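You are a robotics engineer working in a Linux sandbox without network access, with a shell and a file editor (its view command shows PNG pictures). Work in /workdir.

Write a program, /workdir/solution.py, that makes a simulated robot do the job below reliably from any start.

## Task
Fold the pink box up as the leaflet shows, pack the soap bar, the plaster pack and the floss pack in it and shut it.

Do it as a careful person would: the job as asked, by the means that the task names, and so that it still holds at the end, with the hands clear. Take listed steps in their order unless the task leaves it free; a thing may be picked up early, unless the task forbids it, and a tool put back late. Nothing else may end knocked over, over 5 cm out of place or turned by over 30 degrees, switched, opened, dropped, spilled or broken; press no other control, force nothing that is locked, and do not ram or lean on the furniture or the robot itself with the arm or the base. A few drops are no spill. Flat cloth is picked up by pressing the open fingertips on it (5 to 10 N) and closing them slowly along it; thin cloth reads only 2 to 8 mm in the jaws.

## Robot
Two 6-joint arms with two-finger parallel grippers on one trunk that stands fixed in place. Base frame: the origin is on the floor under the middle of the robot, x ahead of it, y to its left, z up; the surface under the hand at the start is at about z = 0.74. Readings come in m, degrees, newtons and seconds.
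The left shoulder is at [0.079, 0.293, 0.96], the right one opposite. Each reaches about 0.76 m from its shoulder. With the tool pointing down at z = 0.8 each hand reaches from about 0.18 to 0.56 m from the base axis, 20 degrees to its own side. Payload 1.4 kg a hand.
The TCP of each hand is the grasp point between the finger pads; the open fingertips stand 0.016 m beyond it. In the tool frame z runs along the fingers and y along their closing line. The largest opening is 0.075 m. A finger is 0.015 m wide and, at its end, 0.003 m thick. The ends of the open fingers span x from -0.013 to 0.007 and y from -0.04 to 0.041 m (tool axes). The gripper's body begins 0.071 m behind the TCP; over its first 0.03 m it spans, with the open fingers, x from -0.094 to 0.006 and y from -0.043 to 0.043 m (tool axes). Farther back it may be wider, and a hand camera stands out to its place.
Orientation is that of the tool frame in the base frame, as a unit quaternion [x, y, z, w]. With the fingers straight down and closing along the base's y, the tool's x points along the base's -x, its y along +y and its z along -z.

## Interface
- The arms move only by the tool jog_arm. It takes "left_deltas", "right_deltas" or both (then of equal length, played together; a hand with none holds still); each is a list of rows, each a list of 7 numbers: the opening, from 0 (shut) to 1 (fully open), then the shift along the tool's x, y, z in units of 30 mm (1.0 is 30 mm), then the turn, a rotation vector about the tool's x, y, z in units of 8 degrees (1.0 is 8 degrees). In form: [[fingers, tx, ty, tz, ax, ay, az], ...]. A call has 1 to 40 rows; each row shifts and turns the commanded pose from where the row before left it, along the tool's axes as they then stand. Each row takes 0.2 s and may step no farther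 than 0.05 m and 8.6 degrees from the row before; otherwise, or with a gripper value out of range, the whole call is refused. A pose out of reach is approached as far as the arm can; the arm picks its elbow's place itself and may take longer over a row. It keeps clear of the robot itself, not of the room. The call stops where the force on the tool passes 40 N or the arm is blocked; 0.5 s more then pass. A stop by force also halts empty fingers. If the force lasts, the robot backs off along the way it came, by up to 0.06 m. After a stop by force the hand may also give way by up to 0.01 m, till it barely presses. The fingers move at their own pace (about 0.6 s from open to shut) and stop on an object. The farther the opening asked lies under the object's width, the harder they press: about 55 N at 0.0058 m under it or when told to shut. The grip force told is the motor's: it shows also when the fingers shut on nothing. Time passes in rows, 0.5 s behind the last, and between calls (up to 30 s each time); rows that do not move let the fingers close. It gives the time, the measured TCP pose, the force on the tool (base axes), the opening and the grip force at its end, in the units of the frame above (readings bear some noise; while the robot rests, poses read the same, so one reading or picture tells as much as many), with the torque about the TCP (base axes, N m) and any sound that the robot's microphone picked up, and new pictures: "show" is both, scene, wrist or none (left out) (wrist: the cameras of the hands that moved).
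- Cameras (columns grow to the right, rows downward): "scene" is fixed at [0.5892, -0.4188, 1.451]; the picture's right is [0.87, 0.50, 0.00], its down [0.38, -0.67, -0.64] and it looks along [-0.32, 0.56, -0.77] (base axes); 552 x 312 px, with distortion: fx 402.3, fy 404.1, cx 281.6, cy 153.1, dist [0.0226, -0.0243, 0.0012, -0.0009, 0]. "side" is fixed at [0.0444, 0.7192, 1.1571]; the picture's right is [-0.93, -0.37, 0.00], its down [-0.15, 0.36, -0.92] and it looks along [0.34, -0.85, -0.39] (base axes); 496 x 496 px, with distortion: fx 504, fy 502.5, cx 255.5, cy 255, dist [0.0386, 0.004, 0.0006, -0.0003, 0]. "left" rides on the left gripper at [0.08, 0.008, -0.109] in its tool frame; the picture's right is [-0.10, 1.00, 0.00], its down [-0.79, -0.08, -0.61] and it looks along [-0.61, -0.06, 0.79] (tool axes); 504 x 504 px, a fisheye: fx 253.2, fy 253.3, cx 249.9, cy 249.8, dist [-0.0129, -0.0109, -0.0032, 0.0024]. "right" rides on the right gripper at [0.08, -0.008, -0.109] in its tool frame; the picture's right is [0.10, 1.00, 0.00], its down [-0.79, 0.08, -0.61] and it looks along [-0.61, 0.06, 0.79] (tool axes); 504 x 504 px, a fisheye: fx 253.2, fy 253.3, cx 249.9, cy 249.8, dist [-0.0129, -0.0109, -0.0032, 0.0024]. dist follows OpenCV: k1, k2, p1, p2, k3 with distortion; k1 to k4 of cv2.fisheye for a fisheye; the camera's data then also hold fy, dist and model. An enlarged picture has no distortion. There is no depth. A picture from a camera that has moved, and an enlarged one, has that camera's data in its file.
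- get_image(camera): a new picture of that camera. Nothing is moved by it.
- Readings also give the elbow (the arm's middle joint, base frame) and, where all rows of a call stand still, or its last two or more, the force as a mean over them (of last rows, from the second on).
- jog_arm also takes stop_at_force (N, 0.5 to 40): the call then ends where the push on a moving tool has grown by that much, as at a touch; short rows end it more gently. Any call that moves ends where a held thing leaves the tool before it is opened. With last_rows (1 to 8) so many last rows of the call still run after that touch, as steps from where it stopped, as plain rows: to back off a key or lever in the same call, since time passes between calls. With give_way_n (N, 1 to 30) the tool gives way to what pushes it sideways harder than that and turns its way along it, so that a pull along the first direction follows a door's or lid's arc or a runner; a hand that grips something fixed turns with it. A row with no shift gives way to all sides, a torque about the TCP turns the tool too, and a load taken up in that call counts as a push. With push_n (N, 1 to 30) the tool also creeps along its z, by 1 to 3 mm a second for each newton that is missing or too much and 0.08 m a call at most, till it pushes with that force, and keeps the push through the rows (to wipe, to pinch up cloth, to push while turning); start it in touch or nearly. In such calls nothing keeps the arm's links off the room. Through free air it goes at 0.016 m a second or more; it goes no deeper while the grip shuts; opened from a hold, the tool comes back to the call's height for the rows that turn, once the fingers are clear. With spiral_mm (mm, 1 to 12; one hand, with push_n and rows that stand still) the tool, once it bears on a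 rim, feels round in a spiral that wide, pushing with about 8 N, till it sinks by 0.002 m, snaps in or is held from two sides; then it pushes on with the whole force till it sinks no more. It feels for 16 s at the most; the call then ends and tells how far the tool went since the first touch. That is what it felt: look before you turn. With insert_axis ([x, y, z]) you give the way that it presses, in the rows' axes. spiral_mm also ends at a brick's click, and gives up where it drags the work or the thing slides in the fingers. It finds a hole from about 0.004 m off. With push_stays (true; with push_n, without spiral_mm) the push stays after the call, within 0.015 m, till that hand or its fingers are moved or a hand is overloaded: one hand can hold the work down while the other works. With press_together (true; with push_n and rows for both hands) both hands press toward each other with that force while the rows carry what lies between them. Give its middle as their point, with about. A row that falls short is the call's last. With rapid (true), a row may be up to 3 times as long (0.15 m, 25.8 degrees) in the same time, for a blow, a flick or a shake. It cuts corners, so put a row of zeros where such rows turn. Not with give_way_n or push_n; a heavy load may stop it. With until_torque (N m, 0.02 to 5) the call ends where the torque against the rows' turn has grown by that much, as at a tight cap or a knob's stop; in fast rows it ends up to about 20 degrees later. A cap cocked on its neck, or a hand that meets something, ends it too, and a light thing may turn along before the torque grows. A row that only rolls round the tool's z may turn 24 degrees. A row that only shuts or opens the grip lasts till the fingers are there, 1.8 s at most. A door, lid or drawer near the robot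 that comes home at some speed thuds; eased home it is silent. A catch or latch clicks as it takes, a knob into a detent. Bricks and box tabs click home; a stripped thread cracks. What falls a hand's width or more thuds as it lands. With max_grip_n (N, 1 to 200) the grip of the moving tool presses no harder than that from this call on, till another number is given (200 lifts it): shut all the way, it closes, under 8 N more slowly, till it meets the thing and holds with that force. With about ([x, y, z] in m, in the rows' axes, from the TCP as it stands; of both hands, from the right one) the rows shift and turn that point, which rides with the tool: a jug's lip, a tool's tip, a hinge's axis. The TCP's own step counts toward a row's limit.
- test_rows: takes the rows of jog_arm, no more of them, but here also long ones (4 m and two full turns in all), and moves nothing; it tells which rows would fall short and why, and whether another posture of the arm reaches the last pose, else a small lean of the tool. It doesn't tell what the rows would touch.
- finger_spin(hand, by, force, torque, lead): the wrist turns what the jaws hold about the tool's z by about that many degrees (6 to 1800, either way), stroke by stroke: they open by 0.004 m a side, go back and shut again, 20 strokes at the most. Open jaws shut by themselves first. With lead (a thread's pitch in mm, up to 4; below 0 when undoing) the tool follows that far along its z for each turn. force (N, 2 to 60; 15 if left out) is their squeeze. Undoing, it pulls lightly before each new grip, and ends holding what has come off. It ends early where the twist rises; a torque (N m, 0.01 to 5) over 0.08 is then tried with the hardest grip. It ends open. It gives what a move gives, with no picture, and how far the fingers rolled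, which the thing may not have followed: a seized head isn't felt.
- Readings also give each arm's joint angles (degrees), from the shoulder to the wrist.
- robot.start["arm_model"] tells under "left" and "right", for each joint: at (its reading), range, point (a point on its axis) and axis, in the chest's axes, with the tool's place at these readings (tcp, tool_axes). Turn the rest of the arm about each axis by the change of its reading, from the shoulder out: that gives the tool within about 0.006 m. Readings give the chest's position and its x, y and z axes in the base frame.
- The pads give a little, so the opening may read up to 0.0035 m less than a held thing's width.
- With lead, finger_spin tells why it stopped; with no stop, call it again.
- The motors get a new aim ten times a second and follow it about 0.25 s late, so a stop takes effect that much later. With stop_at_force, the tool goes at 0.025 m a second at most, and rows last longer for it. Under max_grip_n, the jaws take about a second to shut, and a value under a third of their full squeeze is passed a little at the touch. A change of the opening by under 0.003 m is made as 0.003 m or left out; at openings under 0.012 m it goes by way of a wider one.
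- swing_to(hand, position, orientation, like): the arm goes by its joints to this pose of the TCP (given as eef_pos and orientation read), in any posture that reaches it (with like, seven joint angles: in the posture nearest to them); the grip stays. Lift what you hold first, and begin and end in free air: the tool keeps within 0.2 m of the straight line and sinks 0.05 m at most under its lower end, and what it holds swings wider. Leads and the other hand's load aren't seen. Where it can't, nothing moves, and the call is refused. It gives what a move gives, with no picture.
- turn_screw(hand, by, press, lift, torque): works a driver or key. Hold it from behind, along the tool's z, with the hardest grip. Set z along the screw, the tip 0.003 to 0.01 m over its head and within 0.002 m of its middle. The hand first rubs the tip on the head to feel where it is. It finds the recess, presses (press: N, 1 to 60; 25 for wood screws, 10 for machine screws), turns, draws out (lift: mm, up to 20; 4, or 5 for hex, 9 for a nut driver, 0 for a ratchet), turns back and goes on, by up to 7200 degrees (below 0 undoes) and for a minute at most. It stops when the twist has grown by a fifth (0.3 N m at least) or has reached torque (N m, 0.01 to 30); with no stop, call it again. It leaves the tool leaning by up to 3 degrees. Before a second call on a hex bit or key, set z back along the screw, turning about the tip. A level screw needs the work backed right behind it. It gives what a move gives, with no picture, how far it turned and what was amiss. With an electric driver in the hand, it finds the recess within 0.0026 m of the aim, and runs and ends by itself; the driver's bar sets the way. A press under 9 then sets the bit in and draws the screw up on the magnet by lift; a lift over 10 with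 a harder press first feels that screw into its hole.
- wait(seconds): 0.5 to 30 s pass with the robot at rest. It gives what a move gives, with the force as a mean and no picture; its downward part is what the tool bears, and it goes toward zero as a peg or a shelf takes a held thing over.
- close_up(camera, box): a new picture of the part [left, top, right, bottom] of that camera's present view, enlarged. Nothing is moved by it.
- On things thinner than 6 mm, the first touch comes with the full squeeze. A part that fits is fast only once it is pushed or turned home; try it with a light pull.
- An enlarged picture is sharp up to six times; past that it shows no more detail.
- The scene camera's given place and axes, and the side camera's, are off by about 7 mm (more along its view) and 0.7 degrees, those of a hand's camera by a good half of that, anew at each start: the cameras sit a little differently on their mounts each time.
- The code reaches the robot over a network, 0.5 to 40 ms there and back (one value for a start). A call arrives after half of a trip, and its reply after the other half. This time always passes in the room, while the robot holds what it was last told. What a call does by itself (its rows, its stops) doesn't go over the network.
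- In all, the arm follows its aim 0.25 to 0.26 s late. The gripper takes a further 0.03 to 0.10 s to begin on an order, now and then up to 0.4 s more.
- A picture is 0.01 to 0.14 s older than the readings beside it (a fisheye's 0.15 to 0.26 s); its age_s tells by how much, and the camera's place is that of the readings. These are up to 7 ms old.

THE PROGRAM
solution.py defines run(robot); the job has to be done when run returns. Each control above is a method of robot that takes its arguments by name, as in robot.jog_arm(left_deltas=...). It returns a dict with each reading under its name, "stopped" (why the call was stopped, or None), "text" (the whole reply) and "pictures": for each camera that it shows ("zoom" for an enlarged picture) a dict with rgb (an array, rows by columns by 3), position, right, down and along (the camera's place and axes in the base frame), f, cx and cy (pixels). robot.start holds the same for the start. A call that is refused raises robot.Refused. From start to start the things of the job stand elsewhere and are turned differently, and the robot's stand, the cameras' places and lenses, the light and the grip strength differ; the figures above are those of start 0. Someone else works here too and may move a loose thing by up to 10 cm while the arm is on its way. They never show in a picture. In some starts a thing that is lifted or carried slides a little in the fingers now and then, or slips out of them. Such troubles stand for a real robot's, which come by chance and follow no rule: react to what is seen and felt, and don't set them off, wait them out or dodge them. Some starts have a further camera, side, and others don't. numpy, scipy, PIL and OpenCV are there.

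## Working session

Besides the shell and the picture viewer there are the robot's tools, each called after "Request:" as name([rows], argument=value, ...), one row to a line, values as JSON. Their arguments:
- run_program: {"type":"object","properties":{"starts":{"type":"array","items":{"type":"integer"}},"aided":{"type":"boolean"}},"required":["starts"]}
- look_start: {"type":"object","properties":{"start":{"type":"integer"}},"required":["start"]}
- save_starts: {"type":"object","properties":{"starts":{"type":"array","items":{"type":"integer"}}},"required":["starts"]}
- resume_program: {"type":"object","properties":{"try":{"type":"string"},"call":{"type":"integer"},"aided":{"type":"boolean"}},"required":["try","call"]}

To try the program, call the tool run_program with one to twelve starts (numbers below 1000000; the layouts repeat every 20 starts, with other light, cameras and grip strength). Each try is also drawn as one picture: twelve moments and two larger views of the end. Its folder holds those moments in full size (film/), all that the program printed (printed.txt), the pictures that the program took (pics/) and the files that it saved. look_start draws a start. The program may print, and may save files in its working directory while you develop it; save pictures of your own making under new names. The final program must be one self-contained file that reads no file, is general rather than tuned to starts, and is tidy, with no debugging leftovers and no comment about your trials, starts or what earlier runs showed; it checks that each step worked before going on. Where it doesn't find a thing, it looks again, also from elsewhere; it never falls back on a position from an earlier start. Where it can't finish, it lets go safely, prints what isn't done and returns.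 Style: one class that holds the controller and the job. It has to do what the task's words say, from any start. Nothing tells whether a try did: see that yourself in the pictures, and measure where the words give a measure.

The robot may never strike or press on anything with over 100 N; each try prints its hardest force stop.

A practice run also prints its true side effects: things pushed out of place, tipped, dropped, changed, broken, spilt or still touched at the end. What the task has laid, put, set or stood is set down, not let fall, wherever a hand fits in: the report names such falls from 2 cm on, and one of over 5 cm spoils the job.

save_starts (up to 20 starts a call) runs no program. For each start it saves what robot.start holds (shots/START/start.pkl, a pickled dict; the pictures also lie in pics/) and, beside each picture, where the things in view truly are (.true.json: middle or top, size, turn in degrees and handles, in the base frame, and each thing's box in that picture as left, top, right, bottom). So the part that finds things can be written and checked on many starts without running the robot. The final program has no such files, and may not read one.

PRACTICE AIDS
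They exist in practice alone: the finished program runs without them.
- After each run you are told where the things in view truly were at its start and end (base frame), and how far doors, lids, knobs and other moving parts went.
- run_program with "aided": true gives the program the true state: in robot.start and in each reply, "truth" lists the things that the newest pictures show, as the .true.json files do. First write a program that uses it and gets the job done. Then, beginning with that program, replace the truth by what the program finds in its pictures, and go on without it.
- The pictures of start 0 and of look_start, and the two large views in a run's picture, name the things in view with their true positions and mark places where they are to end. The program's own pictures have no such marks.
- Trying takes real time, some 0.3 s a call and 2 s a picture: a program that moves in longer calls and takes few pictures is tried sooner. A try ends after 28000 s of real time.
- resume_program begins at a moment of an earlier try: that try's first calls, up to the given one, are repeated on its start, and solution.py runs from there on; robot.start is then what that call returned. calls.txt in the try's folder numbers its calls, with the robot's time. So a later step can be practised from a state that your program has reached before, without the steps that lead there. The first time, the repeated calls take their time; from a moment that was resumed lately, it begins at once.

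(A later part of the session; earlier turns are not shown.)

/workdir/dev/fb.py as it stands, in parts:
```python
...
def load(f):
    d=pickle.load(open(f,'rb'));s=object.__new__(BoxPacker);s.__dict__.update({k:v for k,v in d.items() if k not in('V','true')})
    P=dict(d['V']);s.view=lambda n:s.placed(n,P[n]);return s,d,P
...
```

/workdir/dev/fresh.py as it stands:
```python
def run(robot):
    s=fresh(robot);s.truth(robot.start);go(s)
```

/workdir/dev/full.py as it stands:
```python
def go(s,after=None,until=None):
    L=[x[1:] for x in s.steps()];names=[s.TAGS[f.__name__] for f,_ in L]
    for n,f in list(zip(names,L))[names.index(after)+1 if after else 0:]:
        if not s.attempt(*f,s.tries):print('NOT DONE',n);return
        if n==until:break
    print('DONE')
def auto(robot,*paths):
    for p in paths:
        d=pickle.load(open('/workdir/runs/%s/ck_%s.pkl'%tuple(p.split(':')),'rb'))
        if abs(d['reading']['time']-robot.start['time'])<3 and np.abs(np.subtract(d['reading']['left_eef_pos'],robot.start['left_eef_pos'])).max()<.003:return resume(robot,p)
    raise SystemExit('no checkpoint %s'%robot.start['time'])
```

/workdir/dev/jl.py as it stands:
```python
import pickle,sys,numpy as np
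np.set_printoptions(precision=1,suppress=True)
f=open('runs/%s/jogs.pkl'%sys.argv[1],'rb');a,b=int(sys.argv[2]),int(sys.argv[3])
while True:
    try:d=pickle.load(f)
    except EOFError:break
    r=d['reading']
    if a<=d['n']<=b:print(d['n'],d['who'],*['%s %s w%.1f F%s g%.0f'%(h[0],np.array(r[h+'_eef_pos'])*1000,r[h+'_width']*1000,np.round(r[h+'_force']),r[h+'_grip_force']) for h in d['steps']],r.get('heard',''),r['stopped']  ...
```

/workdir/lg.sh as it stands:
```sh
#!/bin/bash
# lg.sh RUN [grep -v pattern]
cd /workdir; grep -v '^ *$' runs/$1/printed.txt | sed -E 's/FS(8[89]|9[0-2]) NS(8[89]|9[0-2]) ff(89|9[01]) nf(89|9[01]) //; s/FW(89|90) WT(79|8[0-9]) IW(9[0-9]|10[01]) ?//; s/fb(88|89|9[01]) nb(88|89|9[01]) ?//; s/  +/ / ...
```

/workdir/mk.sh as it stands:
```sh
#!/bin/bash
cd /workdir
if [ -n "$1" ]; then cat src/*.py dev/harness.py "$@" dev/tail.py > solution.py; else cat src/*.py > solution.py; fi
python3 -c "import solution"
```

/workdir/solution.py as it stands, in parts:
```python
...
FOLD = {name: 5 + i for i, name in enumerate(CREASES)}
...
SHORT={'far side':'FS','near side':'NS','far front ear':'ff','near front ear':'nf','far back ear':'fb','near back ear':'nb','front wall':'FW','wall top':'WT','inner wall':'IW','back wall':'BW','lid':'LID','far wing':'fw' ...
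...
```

```bash
cd /workdir && for n in 77 60; do echo "== $n"; W=210 ./lg.sh 077_start$n | grep -v 'held thing' | awk '/CKPT lid/{f=1} f' | grep -v '^ look.*\(look_down\|press_on\|grip_wall\)' | head -48; done
```

```text
== 77
1148.9 #731 CKPT lid: box(363 -74 -4.0 t0) fb93 nb92 fw91 nw92 FL60
 shift to [340. -40. 0.]
 look #745 right make_room: m[0] err[-4.7 -0.4 0. ] -0.0 FW+2 fw+16 hand[0.1 0.3 0.1]
1167.4 #745 shifted: box(346 -40 0.0 t0) fb93 nb92 fw91 nw92 FL60
 look #773 right raise_back: m[1] err[-4. -1.4 0. ] -0.2 fb-2 FW+3 BW+11 fw+15 hand[0.1 0. 0. ]
1229.6 #773 CKPT back: box(346 -39 0.0 t0) fb93 nb92 BW41 fw91 nw92 FL60
 look #777 right grasp: m[9] err[-4.4 -1.8 0. ] -0.4 fb-2 FW+3 BW+11 fw+15 hand[-0.2 0.6 -0.6]
 sight #777 grasp False sc0.82 plas(526 -13 -90) true(528 -15 749 -87 t0)
 look #780 right grasp: m[6] err[-4. -1.8 0. ] -0.5 fb-2 FW+3 BW+10 LID+2 fw+15 hand[-1.2 0.4 -0.8]
 sight #780 grasp True sc0.83 plas(525 -13 -88) true(528 -15 749 -87 t0)
 look #792 right grasp: m[6] err[-3.8 -1.8 0. ] -0.5 fb-2 FW+3 BW+10 LID+2 fw+15 hand[-0.7 0.1 -0.8]
 sight #792 grasp True sc0.82 plas(525 -13 -87) true(528 -15 749 -87 t0)
 look #805 right grasp: m[6] err[-3.7 -1.8 0. ] -0.6 fb-2 FW+3 BW+10 LID+2 fw+15 hand[-0.5 0.4 -0.5]
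 sight #805 grasp True sc0.83 plas(525 -13 -87) true(528 -15 749 -87 t0)
 look #816 right grasp: m[6] err[-3.7 -1.7 0. ] -0.6 fb-2 FW+3 BW+10 LID+2 fw+15 hand[-0.1 -0.2 -0.3]
 sight #816 grasp True sc0.83 plas(525 -14 -87) true(528 -15 749 -87 t0)
 look #828 right grasp: m[6] err[-3.6 -1.7 0. ] -0.6 fb-2 FW+3 BW+10 LID+2 fw+15 hand[-0.3 0.2 -0.4]
 sight #828 grasp True sc0.83 plas(525 -14 -87) true(528 -15 749 -87 t0)
 look #839 right grasp: m[6] err[-3.4 -1.6 0. ] -0.6 fb-2 FW+3 BW+10 LID+3 fw+15 hand[-0.4 0.3 -0.5]
 sight #839 grasp True sc0.81 plas(525 -13 -86) true(528 -15 749 -87 t0)
 look #852 right grasp: m[5] err[-3.3 -1.6 0. ] -0.6 fb-2 FW+3 BW+10 LID+4 fw+16 hand[-0.8 0.1 -1.2]
 sight #852 grasp True sc0.82 plas(526 -14 -90) true(528 -15 749 -87 t0)
 look #862 right grasp: m[7] err[-3.2 -1.5 0. ] -0.6 fb-2 FW+3 BW+10 LID+4 fw+16 hand[-1.6 -0.6 -1.4]
 sight #862 grasp True sc0.81 plas(527 -13 -89) true(528 -15 749 -87 t0)
 look #865 right grasp: m[6] err[-3.2 -1.5 0. ] -0.7 fb-2 FW+3 BW+10 LID+5 fw+16 hand[-0.2 0.4 -0.3]
 sight #865 grasp True sc0.82 plas(524 -13 -85) true(528 -15 749 -87 t0)
1338.3 #875 MISHAP Failed ['pack', 'pack_good']: box(346 -39 0.0 t0) fb93 nb92 BW41 fw91 nw92 FL60
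Mishap: the plaster pack cannot be packed.
 find_box #891 err[-0. 2.4 0. ] -0.6 fb-2 FW+3 BW+6 fw+14 FL-8
 look #894 right grasp: m[6] err[-2.7 0.2 0. ] -1.2 fb-2 FW+3 BW+5 fw+14 FL-8 hand[0.7 0.5 0.7]
 sight #894 grasp True sc0.83 plas(527 -11 -87) true(528 -15 749 -87 t0)
 look #907 right grasp: m[5] err[-2.8 -0.3 0. ] -1.2 fb-2 FW+3 BW+4 fw+14 FL-9 hand[0.1 0.3 0.1]
 sight #907 grasp True sc0.83 plas(527 -12 -88) true(528 -15 749 -87 t0)
 look #918 right grasp: m[6] err[-2.9 -0.5 0. ] -1.1 fb-2 FW+3 BW+3 fw+14 FL-9 hand[0.4 0. 0.4]
 sight #918 grasp True sc0.84 plas(527 -12 -87) true(528 -15 749 -87 t0)
 look #930 right grasp: m[6] err[-2.9 -0.6 0. ] -1.2 fb-2 FW+3 BW+3 LID+2 fw+14 FL-9 hand[-0.1 0.5 0.4]
 sight #930 grasp True sc0.84 plas(527 -12 -87) true(528 -15 749 -87 t0)
 look #943 right grasp: m[5] err[-2.9 -0.7 0. ] -1.1 fb-2 FW+3 BW+2 LID+3 fw+14 FL-10 hand[0.1 0.1 -0.1]
 sight #943 grasp True sc0.83 plas(527 -12 -87) true(528 -15 749 -87 t0)
 look #954 right grasp: m[5] err[-2.9 -0.7 0. ] -1.1 fb-2 FW+3 BW+2 LID+3 fw+14 FL-10 hand[0.4 -0.2 0.3]
 sight #954 grasp True sc0.83 plas(527 -12 -87) true(528 -15 749 -87 t0)
 look #966 right grasp: m[6] err[-2.8 -0.8 0. ] -1.1 fb-2 FW+3 BW+2 LID+3 fw+14 FL-10 hand[-0. 0.5 -0.1]
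 sight #966 grasp True sc0.83 plas(527 -12 -87) true(528 -15 749 -87 t0)
 look #978 right grasp: m[5] err[-2.8 -0.9 0. ] -1.1 fb-2 FW+4 BW+2 LID+3 fw+13 FL-10 hand[0.3 0.2 0.5]
 sight #978 grasp True sc0.83 plas(527 -12 -87) true(528 -15 749 -87 t0)
 look #988 right grasp: m[5] err[-2.8 -0.9 0. ] -1.1 fb-2 FW+4 LID+3 fw+13 FL-10 hand[0. -0. 0.2]
 sight #988 grasp True sc0.83 plas(527 -13 -85) true(528 -15 749 -87 t0)
 look #1001 right grasp: m[5] err[-2.7 -0.7 0. ] -1.1 fb-2 FW+4 LID+3 fw+13 FL-10 hand[0.2 -0.4 0.1]
== 60
1058.7 #678 CKPT lid: box(359 -96 -3.0 t0) fb94 nb92 fw91 nw92 FL60
 shift to [350. -40. 0.]
 look #692 right make_room: m[2] err[10.8 3.6 0. ] 0.8 hand[0.1 -0.2 -0.1]
1076.6 #692 shifted: box(342 -45 -1.0 t0) fb94 nb92 fw91 nw92 FL60
 look #721 right raise_back: m[0] err[8.3 5.1 0. ] 1.2 FW+3 LID+2 hand[0. 0.1 -0. ]
1139.4 #721 CKPT back: box(343 -44 -1.0 t0) fb94 nb92 BW41 fw91 nw92 FL60
 look #725 right grasp: m[10] err[8.1 4.8 0. ] 0.9 FW+3 hand[2.1 2.7 2.8]
 sight #725 grasp True sc0.65 plas(504 -10 -83) true(505 -13 749 -90 t0)
 look #739 right grasp: m[7] err[15. 4.8 0. ] 1.8 FW+2 hand[-0.4 -2.2 -2.5]
 sight #754 grasp False sc2.44 plas(516 -6 -83) true(488 -15 763 -84 t90)
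 look #757 left grasp: m[3] err[13.7 5.1 0. ] 1.5 FW+3 hand[3.8 0.6 2.2]
 sight #772 grasp False sc2.43 plas(515 -6 -83) true(488 -15 763 -84 t90)
 look #775 left grasp: m[4] err[13.3 5.3 0. ] 1.5 FW+3 LID-2 hand[2. -0.4 2.2]
 sight #790 grasp False sc2.44 plas(514 -6 -83) true(488 -15 763 -84 t90)
 look #793 left grasp: m[3] err[13.1 5.4 0. ] 1.5 FW+3 LID-2 hand[1.8 0.2 1.2]
 sight #808 grasp False sc2.46 plas(510 -6 -83) true(488 -15 763 -84 t90)
 look #811 right grasp: m[68, 23] err[4.4 -27.5 0. ] -4.0 FW+3 LID-2 hand[-0.4 0.3 0.7]
1296.9 #811 MISHAP Failed ['pack', 'pack_good', 'grasp', 'sight', 'sight', 'look', 'look']: box(336 -43 -2.0 t0) fb94 nb92 BW41 fw91 nw92 FL60
Mishap: the box is not where it was.
 find_box #827 err[10.8 5.1 0. ] 1.4 FW+3 BW+2 LID-3
 look #830 right grasp: m[62, 23] err[-1.1 -22.5 0. ] 3.4 FW+3 BW+2 LID-3 hand[0.2 0.6 0.7]
1329.0 #830 MISHAP Failed ['pack', 'pack_good', 'grasp', 'sight', 'sight', 'look', 'look']: box(336 -43 -2.0 t0) fb94 nb92 BW41 fw91 nw92 FL60
Mishap: the box is not where it was.
 find_box #846 err[11.1 5.1 0. ] 1.1 FW+3 LID-3
 look #849 right grasp: m[71, 21] err[-1.9 -28.2 0. ] 2.7 FW+3 LID-2 hand[0.3 0.4 0.5]
1359.7 #849 MISHAP Failed ['pack', 'pack_good', 'grasp', 'sight', 'sight', 'look', 'look']: box(329 -43 -3.0 t0) fb94 nb92 BW40 fw91 nw92 FL60
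Mishap: the box is not where it was.
1366.4 #855 let_go: R[179.4 49.8 115.2] w75.0 g0 F[-1 -1 0] box(325 -43 -4.0 t0) fb94 nb92 BW40 fw91 nw92 FL60 stopped in row 5 (right hand): the arm was blocked; the commanded pose is now the measured one
 find_box #869 err[10.5 4.7 0. ] 1.1 FW+3 BW+2 LID-2
 look #872 right grasp: m[21] err[10.8 4.3 0. ] 0.3 FW+3 LID-2 hand[1.9 1.4 1.2]
 sight #887 grasp False sc2.47 plas(509 -6 -83) true(488 -14 763 -86 t90)
 look #890 right grasp: m[13] err[11. 5.1 0. ] 0.9 FW+3 hand[1.2 0.7 0.2]
 sight #905 grasp False sc2.52 plas(512 -6 -86) true(488 -14 763 -86 t90)
 look #908 right grasp: m[75, 19] err[-4.7 -18.8 0. ] 7.0 FW+3 hand[-0.4 0.3 0.5]
1459.8 #908 MISHAP Failed ['pack', 'pack_good', 'grasp', 'sight', 'sight', 'look', 'look']: box(325 -43 -4.0 t0) fb94 nb92 BW40 fw91 nw92 FL60
Mishap: the box is not where it was.
NOT DONE packed
```

```bash
cd /workdir && python3 dev/jl.py 077_start77 776 815 | cut -c1-140; echo; python3 dev/jl.py 077_start60 722 740 | cut -c1-140; cat dev/lk.py dev/vw.py
```

```text
778 go_over r [525.8 -15.5 831.1] w75.1 F[-1.  0.  0.] g0  
781 grasp r [527.1 -15.2 793.1] w69.1 F[-2. -1. -1.] g0  
782 grasp r [527.1 -14.7 792.6] w68.9 F[ 1. -0.  1.] g0  
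783 grasp r [526.3 -14.8 791.4] w68.9 F[-4. -2.  1.] g0  
784 grasp r [527.9 -12.6 787.2] w68.9 F[-1.  0.  4.] g0  
785 grasp r [525.6 -12.2 782.6] w68.6 F[0. 1. 6.] g0  
786 grasp r [523.9 -12.4 779.1] w68.6 F[-4. -1.  5.] g0  
787 grasp r [523.5 -12.4 776.8] w68.6 F[-3.  0.  7.] g0  
788 jaws r [523.4 -12.4 776.8] w68.6 F[-4. -0.  6.] g0  
789 grasp r [522.1 -11.2 848. ] w69.1 F[-2. -0. -1.] g0  
790 go_over r [527.4 -16.3 834.6] w75.1 F[-4. -2.  1.] g0  
793 grasp r [528.4 -13.8 796. ] w69.1 F[-2. -0. -0.] g0  
794 grasp r [524.6 -16.  785.5] w69.1 F[ 0. -0.  1.] g0  
795 grasp r [528.5 -14.3 792.4] w69.1 F[-4. -2.  0.] g0  
796 grasp r [527.5 -12.9 790.7] w69.1 F[4. 3. 1.] g0  
797 grasp r [525.1 -14.3 782.6] w68.9 F[-6. -3.  6.] g0  
798 grasp r [524.4 -13.2 781.2] w68.6 F[-5. -3.  5.] g0  
799 grasp r [524.9 -13.4 780.3] w68.6 F[-5. -2.  7.] g0  
800 grasp r [523.7 -12.5 777. ] w68.6 F[-7. -4.  9.] g0  
801 jaws r [523.6 -12.2 776.8] w68.6 F[-4. -1.  6.] g0  
802 grasp r [521.5 -10.8 851.1] w69.1 F[3. 1. 0.] g0  
803 go_over r [525.6 -14.3 834.7] w75.1 F[-3. -2.  0.] g0  
806 grasp r [526.2 -14.4 793.1] w69.1 F[-0. -0. -0.] g0  
807 grasp r [526.6 -15.1 789.4] w69.1 F[-4. -2.  1.] g0  
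808 grasp r [525.5 -13.2 783. ] w68.9 F[0. 1. 4.] g0  
809 grasp r [524.6 -12.9 780.3] w68.9 F[-4. -1.  5.] g0  
810 grasp r [524.2 -12.2 778. ] w68.6 F[-4. -1.  7.] g0  
811 grasp r [523.7 -12.2 776.6] w68.6 F[-2. -0.  8.] g0  
812 jaws r [523.2 -12.2 775.8] w68.6 F[-3. -1.  6.] g0  
813 grasp r [521.9 -11.2 849. ] w69.1 F[-1. -0. -0.] g0  
814 go_over r [527.2 -15.2 835.7] w75.1 F[3. 1. 1.] g0  

722 park l [288.2 357.5 980. ] w27.4 F[-0.  1. -0.] g0  
723 go_over r [502.4 -28.3 820.2] w74.8 F[-0.  0.  1.] g0  
726 grasp r [500.3 -26.7 793.4] w68.7 F[-1.  0.  0.] g0  
727 grasp r [492.8 -31.7 780.2] w68.7 F[-4. -2. -1.] g0  
728 grasp r [501.9 -26.6 783.7] w68.7 F[ 2.  1. -0.] g0  
729 grasp r [496.1 -30.8 779.4] w68.7 F[ 2.  2. -1.] g0  
730 grasp r [508.6 -25.9 771.5] w68.9 F[ 1. -0.  2.] g0  
731 grasp r [500.  -30.4 758.2] w68.7 F[4. 0. 2.] g0  
732 grasp r [497.5 -27.2 757.8] w68.7 F[ 0. -0.  2.] g0  
733 grasp r [496.6 -28.8 757.3] w68.7 F[-1. -0.  1.] g0  
734 jaws r [494.9 -27.2 757.2] w18.3 F[-0. -1.  0.] g11  
735 jaws r [481.1 -30.1 760.1] w69.2 F[-2. -1.  4.] g0  
736 grasp r [480.6 -31.  826.4] w69.4 F[-2. -1.  1.] g0  
737 go_over r [498.6 -26.3 829.7] w75.0 F[-0. -1.  0.] g0  
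740 park r [ 279.5 -362.4  979.6] w75.0 F[-1.  1. -0.] g0  
import pickle,sys,numpy as np,cv2
sys.path.insert(0,'/workdir')
from solution import *
np.set_printoptions(precision=1,suppress=True)
out=[]
for spec in sys.argv[1:]:
    run,n=spec.split(':');d=pickle.load(open('runs/%s/look_%03d.pkl'%(run,int(n)),'rb'));s=object.__new__(BoxPacker);s.__dict__.update(d);s.state=d['after'];h=d['name']
    v=s.placed(h,d['picture']);im=d['picture']['rgb'].copy()
    for name,pose in panel_poses(s.state)[0].items():
        for u in project(v.picture,v.camera,carry(pose,RIMS[name][0])):cv2.circle(im,tuple(int(round(x)) for x in u),0,(0,255,0),-1)
    print(spec,h,'tips',s.fingertip(h,1),s.fingertip(h,-1),'box',d['true'][:2]*1000,np.degrees(d['true'][3]).round(),{SHORT[k]:int(np.degrees(d['true'][FOLD[k]])) for k in SHORT if abs(d['true'][FOLD[k]])>.03},np.degrees(s.joints[h]))
    out.append(im[40:400,40:464])
cv2.imwrite('pics/m.png',np.hstack(out)[...,::-1])
import pickle,sys,numpy as np,cv2
sys.path.insert(0,'/workdir')
from solution import *
rows=[]
for spec in sys.argv[1:]:
    run,n=spec.split(':');d=pickle.load(open('runs/%s/view_%s.pkl'%(run,n),'rb'));v=View(*d['v'][0]);name=d['name']
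    c=np.array(d['T'][name]['centre']);mid=np.r_[c[:2],d['state'][2]+0.018]
    o=overhead(v,mid,100,MM);L=likeness(name,o,MM)
    m=np.dstack([(L[...,0]>0)*255,(L[...,1]>0)*120,(L[...,0]<0)*120]).astype(np.uint8)
    rows.append(np.vstack([o.astype(np.uint8),m]))
cv2.imwrite('pics/m.png',np.hstack(rows)[...,::-1])
```

```bash
cd /workdir && ./mk.sh dev/full.py dev/fresh.py && python3 dev/lk.py 077_start77:780 077_start60:725 077_start60:739 | cut -c1-250; cp pics/m.png pics/m1.png; python3 dev/vw.py 077_start77:780 077_start60:725 077_start60:739
```

```text
077_start77:780 right tips [145.6  29.3  73.3] [220.7  30.   73.5] box [346. -39.] 0.0 {'FS': 91, 'NS': 88, 'ff': 89, 'nf': 89, 'fb': 92, 'nb': 92, 'FW': 89, 'WT': 80, 'IW': 98, 'BW': 41, 'fw': 91, 'nw': 92, 'FL': 60} [ 27.8  64.1  40.2  61.2  66.1 -
077_start60:725 right tips [125.5  35.5  69.4] [200.3  36.2  69.7] box [343. -44.] -1.0 {'FS': 91, 'NS': 88, 'ff': 89, 'nf': 89, 'fb': 93, 'nb': 91, 'FW': 89, 'WT': 82, 'IW': 96, 'BW': 41, 'fw': 91, 'nw': 91, 'FL': 59} [ 29.7  70.7  28.6  74.5  71.2 
077_start60:739 right tips [114.6  22.8  71.9] [188.9  32.8  71.5] box [336. -43.] -2.0 {'FS': 91, 'NS': 88, 'ff': 89, 'nf': 89, 'fb': 93, 'nb': 91, 'FW': 89, 'WT': 82, 'IW': 96, 'BW': 41, 'fw': 91, 'nw': 91, 'FL': 59} [ 29.8  67.1  34.1  74.5  69.9 
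```

View /workdir/pics/m1.png

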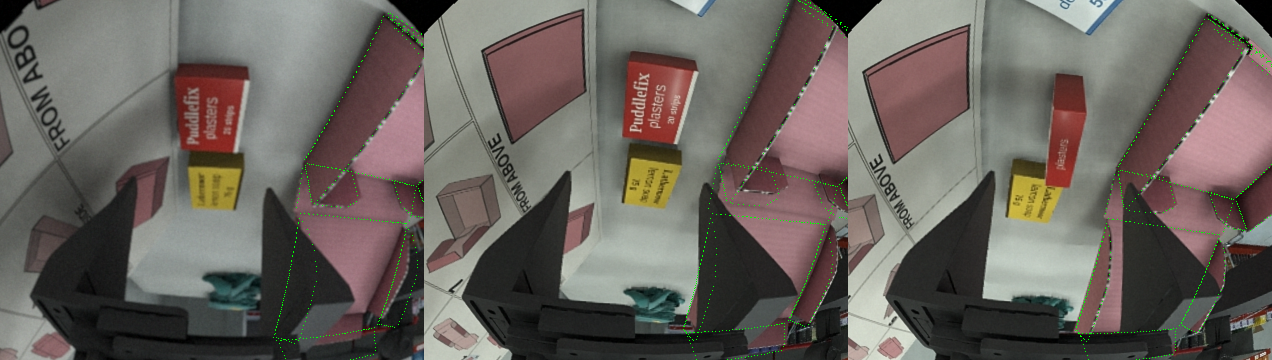

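View /workdir/pics/m.png

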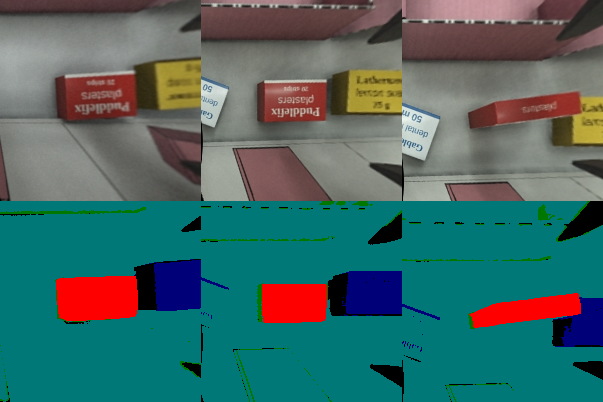

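```bash
cd /workdir && W=170 ./lg.sh 077_start77 | grep -v 'held thing' | awk '/CKPT lid/{exit} 1' | grep -E 'drag|sight|soap|shift|MISHAP|CKPT|force on|blocked'; python3 - <<'E'
import pickle
for t in('cal','sides','ears','front','lid','back'):
    d=pickle.load(open('/workdir/runs/077_start77/ck_%s.pkl'%t,'rb'));print(t,round(d['row_end'],3),round(d['table_edge'],3),{k[:4]:[round(x*1000) for x in d['known'][k]['centre'][:2]] for k in d['goods']})
E
cat > /tmp/se.py <<'E'
import pickle,glob,sys,numpy as np
sys.path.insert(0,'/workdir')
from solution import *
np.set_printoptions(precision=1,suppress=True,linewidth=200)
rows=[]
for run in sorted(glob.glob('runs/07[7]_*')+glob.glob('runs/068_*')):
    J=[];f=open('%s/jogs.pkl'%run,'rb')
    while True:
        try:J.append(pickle.load(f))
        except EOFError:break
    for a,b in zip(J,J[1:]):
        h=list(b['steps'])[0]
        if len(b['steps'])==1 and len(b['steps'][h])==1 and b['who']!='jaws' and h in a['steps'] and a['ok'] and b['ok'] and b['n']==a['n']+1:
            c0,c1=a['steps'][h][-1][0],b['steps'][h][0][0]
            if np.abs(c0[:3,:3]-c1[:3,:3]).max()>1e-6:continue
            d=(c1-c0)[:3,3]*1000;m=(np.array(b['reading'][h+'_eef_pos'])-a['reading'][h+'_eef_pos'])*1000
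            if np.linalg.norm(d)<.3:continue
            rows.append((b['who'],b['reading'][h+'_joint angles'][3],np.linalg.norm(d),np.linalg.norm(d-m),m@d/(d@d)))
for who in sorted({r[0] for r in rows}):
  for lo,hi in((0,40),(40,55),(55,75),(75,180)):
    R=np.array([r[2:] for r in rows if r[0]==who and lo<=r[1]<hi])
    if len(R)>4:print(who,lo,hi,len(R),'miss before',np.percentile(R[:,0],[50,90]),'after',np.percentile(R[:,1],[50,90,100]),'gain',np.percentile(R[:,2],[10,50,90]))
E
python3 /tmp/se.py
```

```text
soap(500 74 81) true(502 74 750 -99 t0) plas(507 -26 -93) true(510 -26 749 -94 t0) flos(465 -230 -68) true(470 -231 749 -68 t0)
 79.3 #56 CKPT cal: box(322 -4 10.0 t0) 
131.9 #84 pinch_lift: R[104.8 -55.5 7.6] w62.4 g2 F[0 1 -1] box(326 -3 10.0 t0) FS9 stopped in row 4 (right hand): the force on the tool passed its limit at 40 N (the rea
142.1 #92 MISHAP Failed ['fold_sides', 'crease', 'crease', 'start_fold', 'look', 'look']: box(292 4 3.0 t0) FS6
 drag floss pack to [486.9 -230. -68. ]
 sight #179 make_room True sc0.87 flos(465 -233 -68) true(470 -231 749 -68 t0)
 sight #186 make_room True sc0.85 flos(482 -230 -68) true(486 -229 749 -68 t0)
 shift to [365. -15. 4.]
309.3 #200 shifted: box(368 -16 4.0 t0) FS79 ff-1 fb-1
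359.0 #230 pinch_lift: R[-110.1 -55.7 9. ] w54.3 g0 F[2 2 4] box(369 -15 4.0 t0) FS79 NS10 ff-1 fb-1 stopped in row 4 (right hand): the force on the tool passed its limit
420.7 #269 pinch_lift: R[-105.4 -57.1 6.7] w65.1 g0 F[1 0 1] box(387 -15 6.0 t0) FS78 NS14 ff-1 fb-1 stopped in row 4 (right hand): the force on the tool passed its limit
470.5 #303 CKPT sides: box(407 -8 9.0 t0) FS79 NS80 ff-1 nf-1 fb-1 nb-1 nw1
 drag floss pack to [499.1 -230.1 -68. ]
 sight #306 make_room True sc0.85 flos(479 -229 -68) true(486 -229 749 -68 t0)
 sight #313 make_room True sc0.85 flos(489 -228 -68) true(495 -229 749 -68 t0)
 shift to [350. -30. 2.]
505.4 #329 shifted: box(358 -29 2.0 t0) FS79 NS80 ff-1 nf-1 fb-1 nb-1 nw1
611.2 #392 CKPT ears: box(358 -29 2.0 t0) FS80 NS80 ff93 nf95 fb93 nb93 nw1
 shift to [345. -30. 2.]
630.2 #407 shifted: box(350 -32 2.0 t0) FS80 NS80 ff93 nf95 fb93 nb93 nw1
786.3 #508 CKPT front: box(355 -16 3.0 t0) fb93 nb92 nw1
 shift to [340. -75. 2.]
809.5 #526 shifted: box(344 -72 2.0 t0) fb93 nb92 nw1
 shift to [360. -75. -4.]
1037.1 #664 shifted: box(363 -73 -3.0 t0) fb93 nb92 fw91 nw1 FL60
cal 0.532 0.166 {'soap': [502, 74], 'plas': [510, -26], 'flos': [470, -231]}
sides 0.532 0.166 {'soap': [515, 79], 'plas': [528, -15], 'flos': [486, -229]}
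ears 0.532 0.166 {'soap': [515, 79], 'plas': [528, -15], 'flos': [495, -229]}
front 0.532 0.166 {'soap': [515, 79], 'plas': [528, -15], 'flos': [495, -229]}
lid 0.532 0.166 {'soap': [515, 79], 'plas': [528, -15], 'flos': [495, -229]}
back 0.532 0.166 {'soap': [515, 79], 'plas': [528, -15], 'flos': [495, -229]}
bring_within_reach 0 40 11 miss before [3.1 3.9] after [2.3 4.8 8.2] gain [0.9 1.7 3. ]
bring_within_reach 40 55 23 miss before [2.5 4.9] after [1.8 4.7 6.9] gain [-0.   1.1  2.1]
grasp 0 40 54 miss before [7.1 7.7] after [ 6.   7.9 11.7] gain [0.1 0.3 2.4]
grasp 40 55 213 miss before [5.3 7.2] after [ 4.3  6.3 16. ] gain [0.2 0.7 2.1]
grasp 55 75 38 miss before [3.6 5.6] after [1.3 2.3 5.9] gain [0.6 1.1 1.5]
grasp 75 180 44 miss before [3.3 5.2] after [1.3 2.7 4.3] gain [0.2 1.  1.3]
grip_wall 40 55 24 miss before [3.5 5.7] after [1.7 6.1 8.5] gain [0.4 1.2 2.4]
grip_wall 55 75 68 miss before [3.2 4.7] after [1.1 2.8 6.7] gain [0.5 1.  1.7]
grip_wall 75 180 175 miss before [2.5 3.7] after [1.1 2.1 3.7] gain [0.6 1.1 1.5]
hold_ridge 75 180 21 miss before [2.4 4.3] after [0.9 2.1 2.9] gain [0.3 1.  1.5]
hook_inner_wall 75 180 41 miss before [1.5 3.4] after [1.  1.7 3.1] gain [0.1 0.9 1.5]
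make_room 75 180 18 miss before [2.4 3. ] after [1.  1.7 2.6] gain [0.8 0.9 1.4]
pinch_lift 0 40 13 miss before [2.2 5.1] after [1.4 4.7 7. ] gain [-0.7  1.1  1.7]
pinch_lift 40 55 113 miss before [2.4 4.9] after [1.5 5.5 7.2] gain [0.2 1.2 2.4]
pinch_lift 55 75 122 miss before [2.2 4.5] after [1.3 3.5 6.3] gain [0.1 1.1 1.7]
pinch_lift 75 180 546 miss before [1.5 3.2] after [1.  1.8 4.2] gain [0.  0.9 1.6]
put_in 75 180 60 miss before [2.4 3.5] after [1.1 2.5 3.2] gain [0.5 1.  1.4]
```

```bash
cd /workdir && python3 dev/pin2.py $(ls runs | grep -E '^(077)_') | cut -c1-130; python3 dev/jl.py 077_start77 224 236 | cut -c1-250
```

```text
start60 #59 fs 0>10 w70/F28 w66/F30 w65/F22 w41/F22
start60 #78 fs 10>14 w69/F28 w64/F30 w46/F18 w46/F20 w45/F19
start60 #171 ns 0>8 w70/F32 w65/F31 w64/F22 w57/F22
start60 #191 ns 8>15 w70/F29 w62/F29 w56/F38 w46/F22 w45/F21
start64 #73 ns 0>11 w70/F27 w59/F26 w55/F19 w46/F21 w45/F20
start64 #93 ns 11>24 w70/F27 w46/F28 w45/F20 w44/F21 w44/F22
start64 #155 fs 0>10 w69/F28 w67/F29 w66/F22 w57/F19
start64 #172 fs 10>23 w69/F28 w46/F28 w46/F21 w45/F20 w45/F22
start65 #59 fs 0>3 w70/F29 w67/F27 w27/F21
start65 #76 fs 3>8 w70/F26 w65/F27 w64/F21 w52/F21
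start65 #95 fs 8>10 w69/F27 w66/F27 w54/F20
start65 #111 fs 10>14 w70/F27 w63/F26 w54/F26 w46/F20 w45/F19
start65 #174 ns 0>8 w69/F27 w65/F29 w64/F21 w48/F20
start65 #193 ns 8>16 w70/F31 w61/F29 w46/F22 w46/F21 w45/F21
start69 #59 ns 0>8 w70/F30 w64/F28 w63/F23 w47/F21
start69 #76 ns 8>13 w70/F28 w62/F28 w46/F19 w46/F20 w45/F21
start69 #99 ns 13>24 w70/F30 w59/F30 w45/F21 w45/F21 w44/F21
start69 #163 fs 0>9 w69/F27 w65/F27 w64/F21 w48/F20
start69 #182 fs 9>17 w69/F28 w59/F28 w50/F22 w46/F21 w44/F20
start72 #59 fs 0>9 w70/F28 w66/F28 w65/F22 w46/F18
start72 #78 fs 9>21 w69/F27 w59/F27 w45/F21 w45/F20 w45/F20
start72 #141 ns 0>13 w70/F29 w65/F30 w64/F21 w59/F21 w45/F19
start72 #160 ns 13>28 w69/F28 w55/F29 w45/F21 w45/F20 w43/F21
start73 #59 ns 0>8 w69/F25 w64/F27 w63/F20 w57/F19
start73 #76 ns 8>12 w70/F25 w62/F26 w50/F19 w46/F18 w45/F20
start73 #98 ns 12>10 w69/F26 w61/F27 w50/F21
start73 #167 ns 12>21 w70/F26 w59/F28 w45/F20 w45/F20 w44/F21
start74 #59 fs 0>9 w69/F27 w65/F27 w64/F22 w58/F21
start74 #78 fs 9>11 w69/F28 w53/F1!the force on th
start74 #93 fs 11>26 w69/F28 w46/F28 w45/F21 w45/F24 w43/F25
start74 #154 ns 0>12 w70/F28 w66/F27 w65/F22 w62/F19 w27/F18
start74 #174 ns 12>27 w70/F28 w55/F28 w45/F20 w45/F20 w44/F21
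start75 #59 ns 0>9 w70/F26 w66/F27 w64/F20 w55/F21
start75 #78 ns 9>13 w70/F27 w64/F26 w49/F20 w46/F22 w45/F20
start75 #99 ns 13>20 w69/F28 w60/F27 w45/F21 w45/F19 w44/F20
start75 #160 fs 0>9 w70/F28 w66/F27 w64/F22 w48/F22
start75 #177 fs 9>13 w69/F26 w64/F27 w46/F21 w45/F20 w45/F20
start75 #198 fs 13>24 w69/F28 w56/F28 w45/F21 w45/F22 w44/F21
start76 #59 fs 0>11 w69/F28 w64/F27 w56/F21 w45/F17 w39/F1!the arm was blo
start76 #81 fs 11>16 w69/F27 w58/F26 w46/F20 w45/F19 w36/F1!the arm was blo
start76 #154 ns 0>12 w69/F27 w64/F27 w64/F22 w53/F21 w45/F19
start76 #175 ns 12>10 w69/F29 w61/F28 w52/F21
start77 #59 fs 0>8 w69/F26 w65/F26 w64/F21 w43/F18
start77 #78 fs 8>6 w69/F25 w61/F26 w62/F-1!the force on th
start77 #113 fs 6>13 w69/F27 w59/F26 w46/F18 w46/F18 w45/F19
start77 #134 fs 13>24 w69/F27 w60/F26 w49/F18 w45/F18 w44/F17
start77 #204 ns 0>9 w70/F27 w64/F26 w63/F19 w57/F19
start77 #223 ns 9>7 w70/F26 w59/F26 w54/F4!the force on th
start77 #241 ns 7>11 w70/F26 w63/F26 w49/F20 w46/F17 w45/F19
start77 #264 ns 11>10 w70/F26 w62/F25 w65/F1!the force on th
start78 #59 fs 0>11 w69/F24 w67/F26 w66/F19 w54/F18
start78 #78 fs 11>15 w70/F25 w61/F27 w45/F19 w45/F19 w44/F18
start78 #139 ns 0>7 w70/F26 w64/F26 w63/F19 w10/F16
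start78 #156 ns 7>12 w70/F26 w63/F26 w45/F18 w45/F19 w45/F19
start78 #177 ns 12>10 w70/F24 w62/F26 w52/F2!the force on th
start78 #225 ns 10>17 w69/F26 w64/F24 w54/F21 w45/F19 w45/F18
start79 #59 fs 0>3 w70/F26 w64/F26 w64/F20 w14/F19
start79 #78 fs 3>13 w69/F26 w63/F26 w62/F21 w54/F19 w45/F18
start79 #101 fs 13>24 w69/F26 w55/F27 w45/F19 w45/F21 w43/F20
start79 #179 ns 0>10 w70/F27 w64/F27 w63/F20 w54/F18
start79 #198 ns 10>8 w70/F26 w62/F26 w61/F0!the force on th
start79 #216 ns 8>13 w70/F26 w61/F27 w46/F19 w46/F20 w45/F19
224 pinch_lift r [254.5 -68.7 767.4] w69.9 F[ 1. -0. -0.] g0  
225 pinch_lift r [254.3 -70.  764.8] w69.9 F[ 0. -0. -0.] g0  
226 pinch_lift r [254.5 -70.4 764.6] w69.9 F[-0.  0. -0.] g0  
227 pinch_lift r [255.2 -69.6 763.9] w69.9 F[-0. -0. -0.] g0  
228 pinch_lift r [253.8 -67.7 755.4] w69.7 F[-1.  0. 26.] g0  
229 jaws r [251.9 -68.1 755.1] w58.9 F[-4. -0. 26.] g20  
230 pinch_lift r [253.7 -70.7 765.5] w54.3 F[2. 2. 4.] g0  stopped in row 4 (right hand): the force on the tool passed its limit at 40 N (the readings are from after the stop); the commanded pose is now the measured one
231 let_go r [256.7 -68.  763.8] w1.6 F[-0. -1.  0.] g0  
232 jaws r [251.6 -72.1 767.3] w68.3 F[0. 0. 3.] g0  
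233 let_go r [253.2 -70.8 801.6] w68.6 F[ 0.  0. -1.] g0  
234 regain r [257.2 -67.7 799.7] w68.6 F[-0.  0.  0.] g0  
236 start_fold r [264.1 -75.8 812.9] w75.1 F[-0.  0.  1.] g0  
```

```bash
cd /workdir && cat > dev/tr.py <<'E'
import pickle,glob,re,sys,numpy as np
sys.path.insert(0,'/workdir')
from solution import *
run=sys.argv[1];a,b=int(sys.argv[2]),int(sys.argv[3])
who={int(m[1]):m[2] for m in re.finditer(r'look #(\d+) \w+ (\w+)',open('runs/%s/printed.txt'%run).read())}
for f in sorted(glob.glob('runs/%s/look_*.pkl'%run),key=lambda f:int(f.split('_')[-1][:-4])):
    n=int(f.split('_')[-1][:-4])
    if a<=n<=b:
        d=pickle.load(open(f,'rb'));t,e=d['true'],d['after']
        print(n,who.get(n),'true %.0f %.0f %.0f'%(t[0]*1e3,t[1]*1e3,np.degrees(t[3])),'est %.0f %.0f %.0f'%(e[0]*1e3,e[1]*1e3,np.degrees(e[3])),*['%s %.0f/%.0f'%(k,np.degrees(t[FOLD[n]]),np.degrees(e[FOLD[n]])) for n,k in SHORT.items() if k in sys.argv[4:]])
E
python3 dev/tr.py 077_start77 200 303 NS;python3 dev/jl.py 077_start77 268 302 | cut -c1-130; python3 dev/tr.py 077_start77 56 135 FS; python3 dev/tr.py 077_start76 150 230 NS;  python3 dev/tr.py 077_start78 170 260 NS
```

```text
200 make_room true 368 -16 4 est 362 -16 4 NS 0/-0
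204 pinch_lift true 368 -16 4 est 362 -15 4 NS 0/-0
220 start_fold true 366 -16 4 est 362 -15 4 NS 9/10
223 pinch_lift true 366 -16 4 est 361 -15 4 NS 9/10
238 start_fold true 382 -17 5 est 377 -16 5 NS 7/9
241 pinch_lift true 382 -17 5 est 377 -16 5 NS 7/9
261 start_fold true 387 -15 6 est 382 -15 6 NS 11/12
264 pinch_lift true 387 -15 6 est 382 -14 6 NS 11/12
277 start_fold true 406 -7 9 est 395 -11 8 NS 10/30
282 press_on true 406 -7 9 est 401 -8 9 NS 10/16
287 overfold true 406 -8 9 est 403 -8 9 NS 10/14
302 fold_sides true 407 -8 9 est 403 -7 9 NS 80/80
268 jaws r [274. -73. 754.] w62.1 F[-1.  1. 25.] g21  
269 pinch_lift r [280.2 -74.9 762.8] w65.1 F[ 1. -0.  1.] g0  stopped in row 4 (right hand): the force on the tool passed its limi
270 let_go r [277.8 -73.  763.3] w1.9 F[0. 1. 1.] g0  
271 jaws r [273.5 -74.8 764.4] w74.5 F[-1. -1.  2.] g0  
272 let_go r [272.1 -74.1 799.1] w74.8 F[ 0.  0. -1.] g0  
273 regain r [272.1 -71.7 797.3] w74.8 F[-1. -1.  1.] g0  
275 start_fold r [288.4 -79.4 812.4] w74.8 F[ 0. -0.  0.] g0  
278 regain l [294.9 359.4 979.5] w36.5 F[ 1.  0. -0.] g0  
280 press_on l [371.2  74.1 808. ] w0.0 F[ 0. -1.  1.] g38  
283 press_on l [379.7  54.7 770. ] w0.0 F[-0.  0.  0.] g38  
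284 press_on l [376.1  55.5 756.2] w0.0 F[-1.  0. 26.] g38  
285 overfold r [300.  -81.9 764.3] w62.9 F[-0.  1.  0.] g0  
288 overfold r [330.8 -76.7 795.3] w63.2 F[-6. -2. -0.] g3  
289 overfold r [340.2 -75.7 800.5] w63.2 F[-7. -1.  3.] g3  
290 overfold r [365.1 -70.8 803.7] w63.2 F[-4. -1. -0.] g1  
291 overfold r [366.7 -70.4 802.6] w63.2 F[-6. -2.  1.] g1  
292 overfold r [370.2 -70.1 801.3] w63.2 F[-4. -1.  2.] g2  
293 overfold r [377.1 -69.4 798.5] w62.9 F[-4. -1.  2.] g2  
294 overfold r [383.5 -68.2 794.4] w62.9 F[-4. -1.  3.] g0  
295 overfold r [387.2 -67.7 791.1] w62.9 F[-4. -2.  4.] g1  
296 overfold r [387.9 -68.  790.2] w62.9 F[-3. -2.  6.] g1  
297 overfold r [388.8 -67.8 790.1] w62.9 F[-2.  0.  6.] g2  
299 overfold r [328.3 -77.7 795.7] w62.9 F[ 2. -0. -1.] g0  
300 fold_sides l [372.2  79.9 801.1] w0.0 F[ 1. -1. -1.] g38  
59 pinch_lift true 322 -4 10 est 319 -3 10 FS 0/0
75 start_fold true 326 -3 10 est 323 -3 10 FS 8/8
78 pinch_lift true 326 -3 10 est 323 -3 10 FS 8/8
92 start_fold true 292 4 3 est 289 5 3 FS 6/6
113 pinch_lift true 292 4 3 est 289 5 3 FS 6/6
131 start_fold true 285 6 3 est 284 7 2 FS 13/13
134 pinch_lift true 285 6 3 est 283 7 2 FS 13/13
150 make_room true 364 -31 0 est 369 -29 -0 NS 0/0
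154 pinch_lift true 364 -31 0 est 369 -30 -0 NS 0/0
172 start_fold true 365 -30 0 est 370 -29 0 NS 12/13
175 pinch_lift true 365 -30 0 est 369 -29 0 NS 12/13
189 start_fold true 387 -24 4 est 383 -28 3 NS 10/32
194 press_on true 387 -24 4 est 390 -25 4 NS 10/18
199 overfold true 388 -25 4 est 392 -25 5 NS 10/15
214 fold_sides true 393 -25 6 est 395 -23 7 NS 44/45
174 start_fold true 374 -24 1 est 365 -24 0 NS 12/13
177 pinch_lift true 374 -24 1 est 365 -25 0 NS 12/13
190 start_fold true 396 -19 5 est 388 -21 5 NS 10/10
211 grip_wall true 396 -19 5 est 386 -19 4 NS 10/9
221 make_room true 372 -29 1 est 365 -31 0 NS 10/9
225 pinch_lift true 372 -29 1 est 364 -31 0 NS 10/9
245 start_fold true 380 -27 2 est 372 -29 1 NS 17/18
250 press_on true 380 -27 2 est 373 -28 1 NS 17/17
255 overfold true 381 -27 2 est 373 -28 1 NS 17/17
```

```bash
cd /workdir && ls && wc -l src/*.py && ls runs | tail -30 && cat mk.sh && cat dev/ed.py
```

```text
cal1.pkl
cal1.py
cal2.py
dev
geo0.py
handfit.py
l2.sh
last.sh
lg.sh
mk.sh
mk20.sh
mock.py
mont.py
near.sh
pics
rect.py
runs
shots
showtrue.py
solution.py
src
src_049
src_051
src_055
src_058
src_064
src_067
src_068
src_077
src_old
start0
tips.py
tips2.py
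tri.py
  405 src/00_head.py
  318 src/10_arm.py
  201 src/20_see.py
  238 src/25_find.py
  339 src/30_fold.py
  132 src/40_lid.py
  129 src/45_pack.py
   58 src/50_job.py
 1820 total
068_start40
068_start41
068_start42
068_start43
068_start47
068_start50
068_start51
068_start53
068_start57
068_start59
069_start57
070_start57
071_start57
072_start57
073_start40
074_start50
075_start40
076_start50
077_start60
077_start64
077_start65
077_start69
077_start72
077_start73
077_start74
077_start75
077_start76
077_start77
077_start78
077_start79
#!/bin/bash
cd /workdir
if [ -n "$1" ]; then cat src/*.py dev/harness.py "$@" dev/tail.py > solution.py; else cat src/*.py > solution.py; fi
python3 -c "import solution"
def sub(p,a,b,n=1):
    s=open(p).read();assert s.count(a)>=1,(p,a);assert n is None or s.count(a)==n,(p,a,s.count(a));open(p,'w').write(s.replace(a,b))
def block(p,a,b,new):
    s=open(p).read();i=s.index(a);j=s.index(b,i) if b else len(s);open(p,'w').write(s[:i]+new+s[j:])
H,A,S,F,O,L,P,J=['/workdir/src/'+n for n in '00_head.py 10_arm.py 20_see.py 25_find.py 30_fold.py 40_lid.py 45_pack.py 50_job.py'.split()]
```

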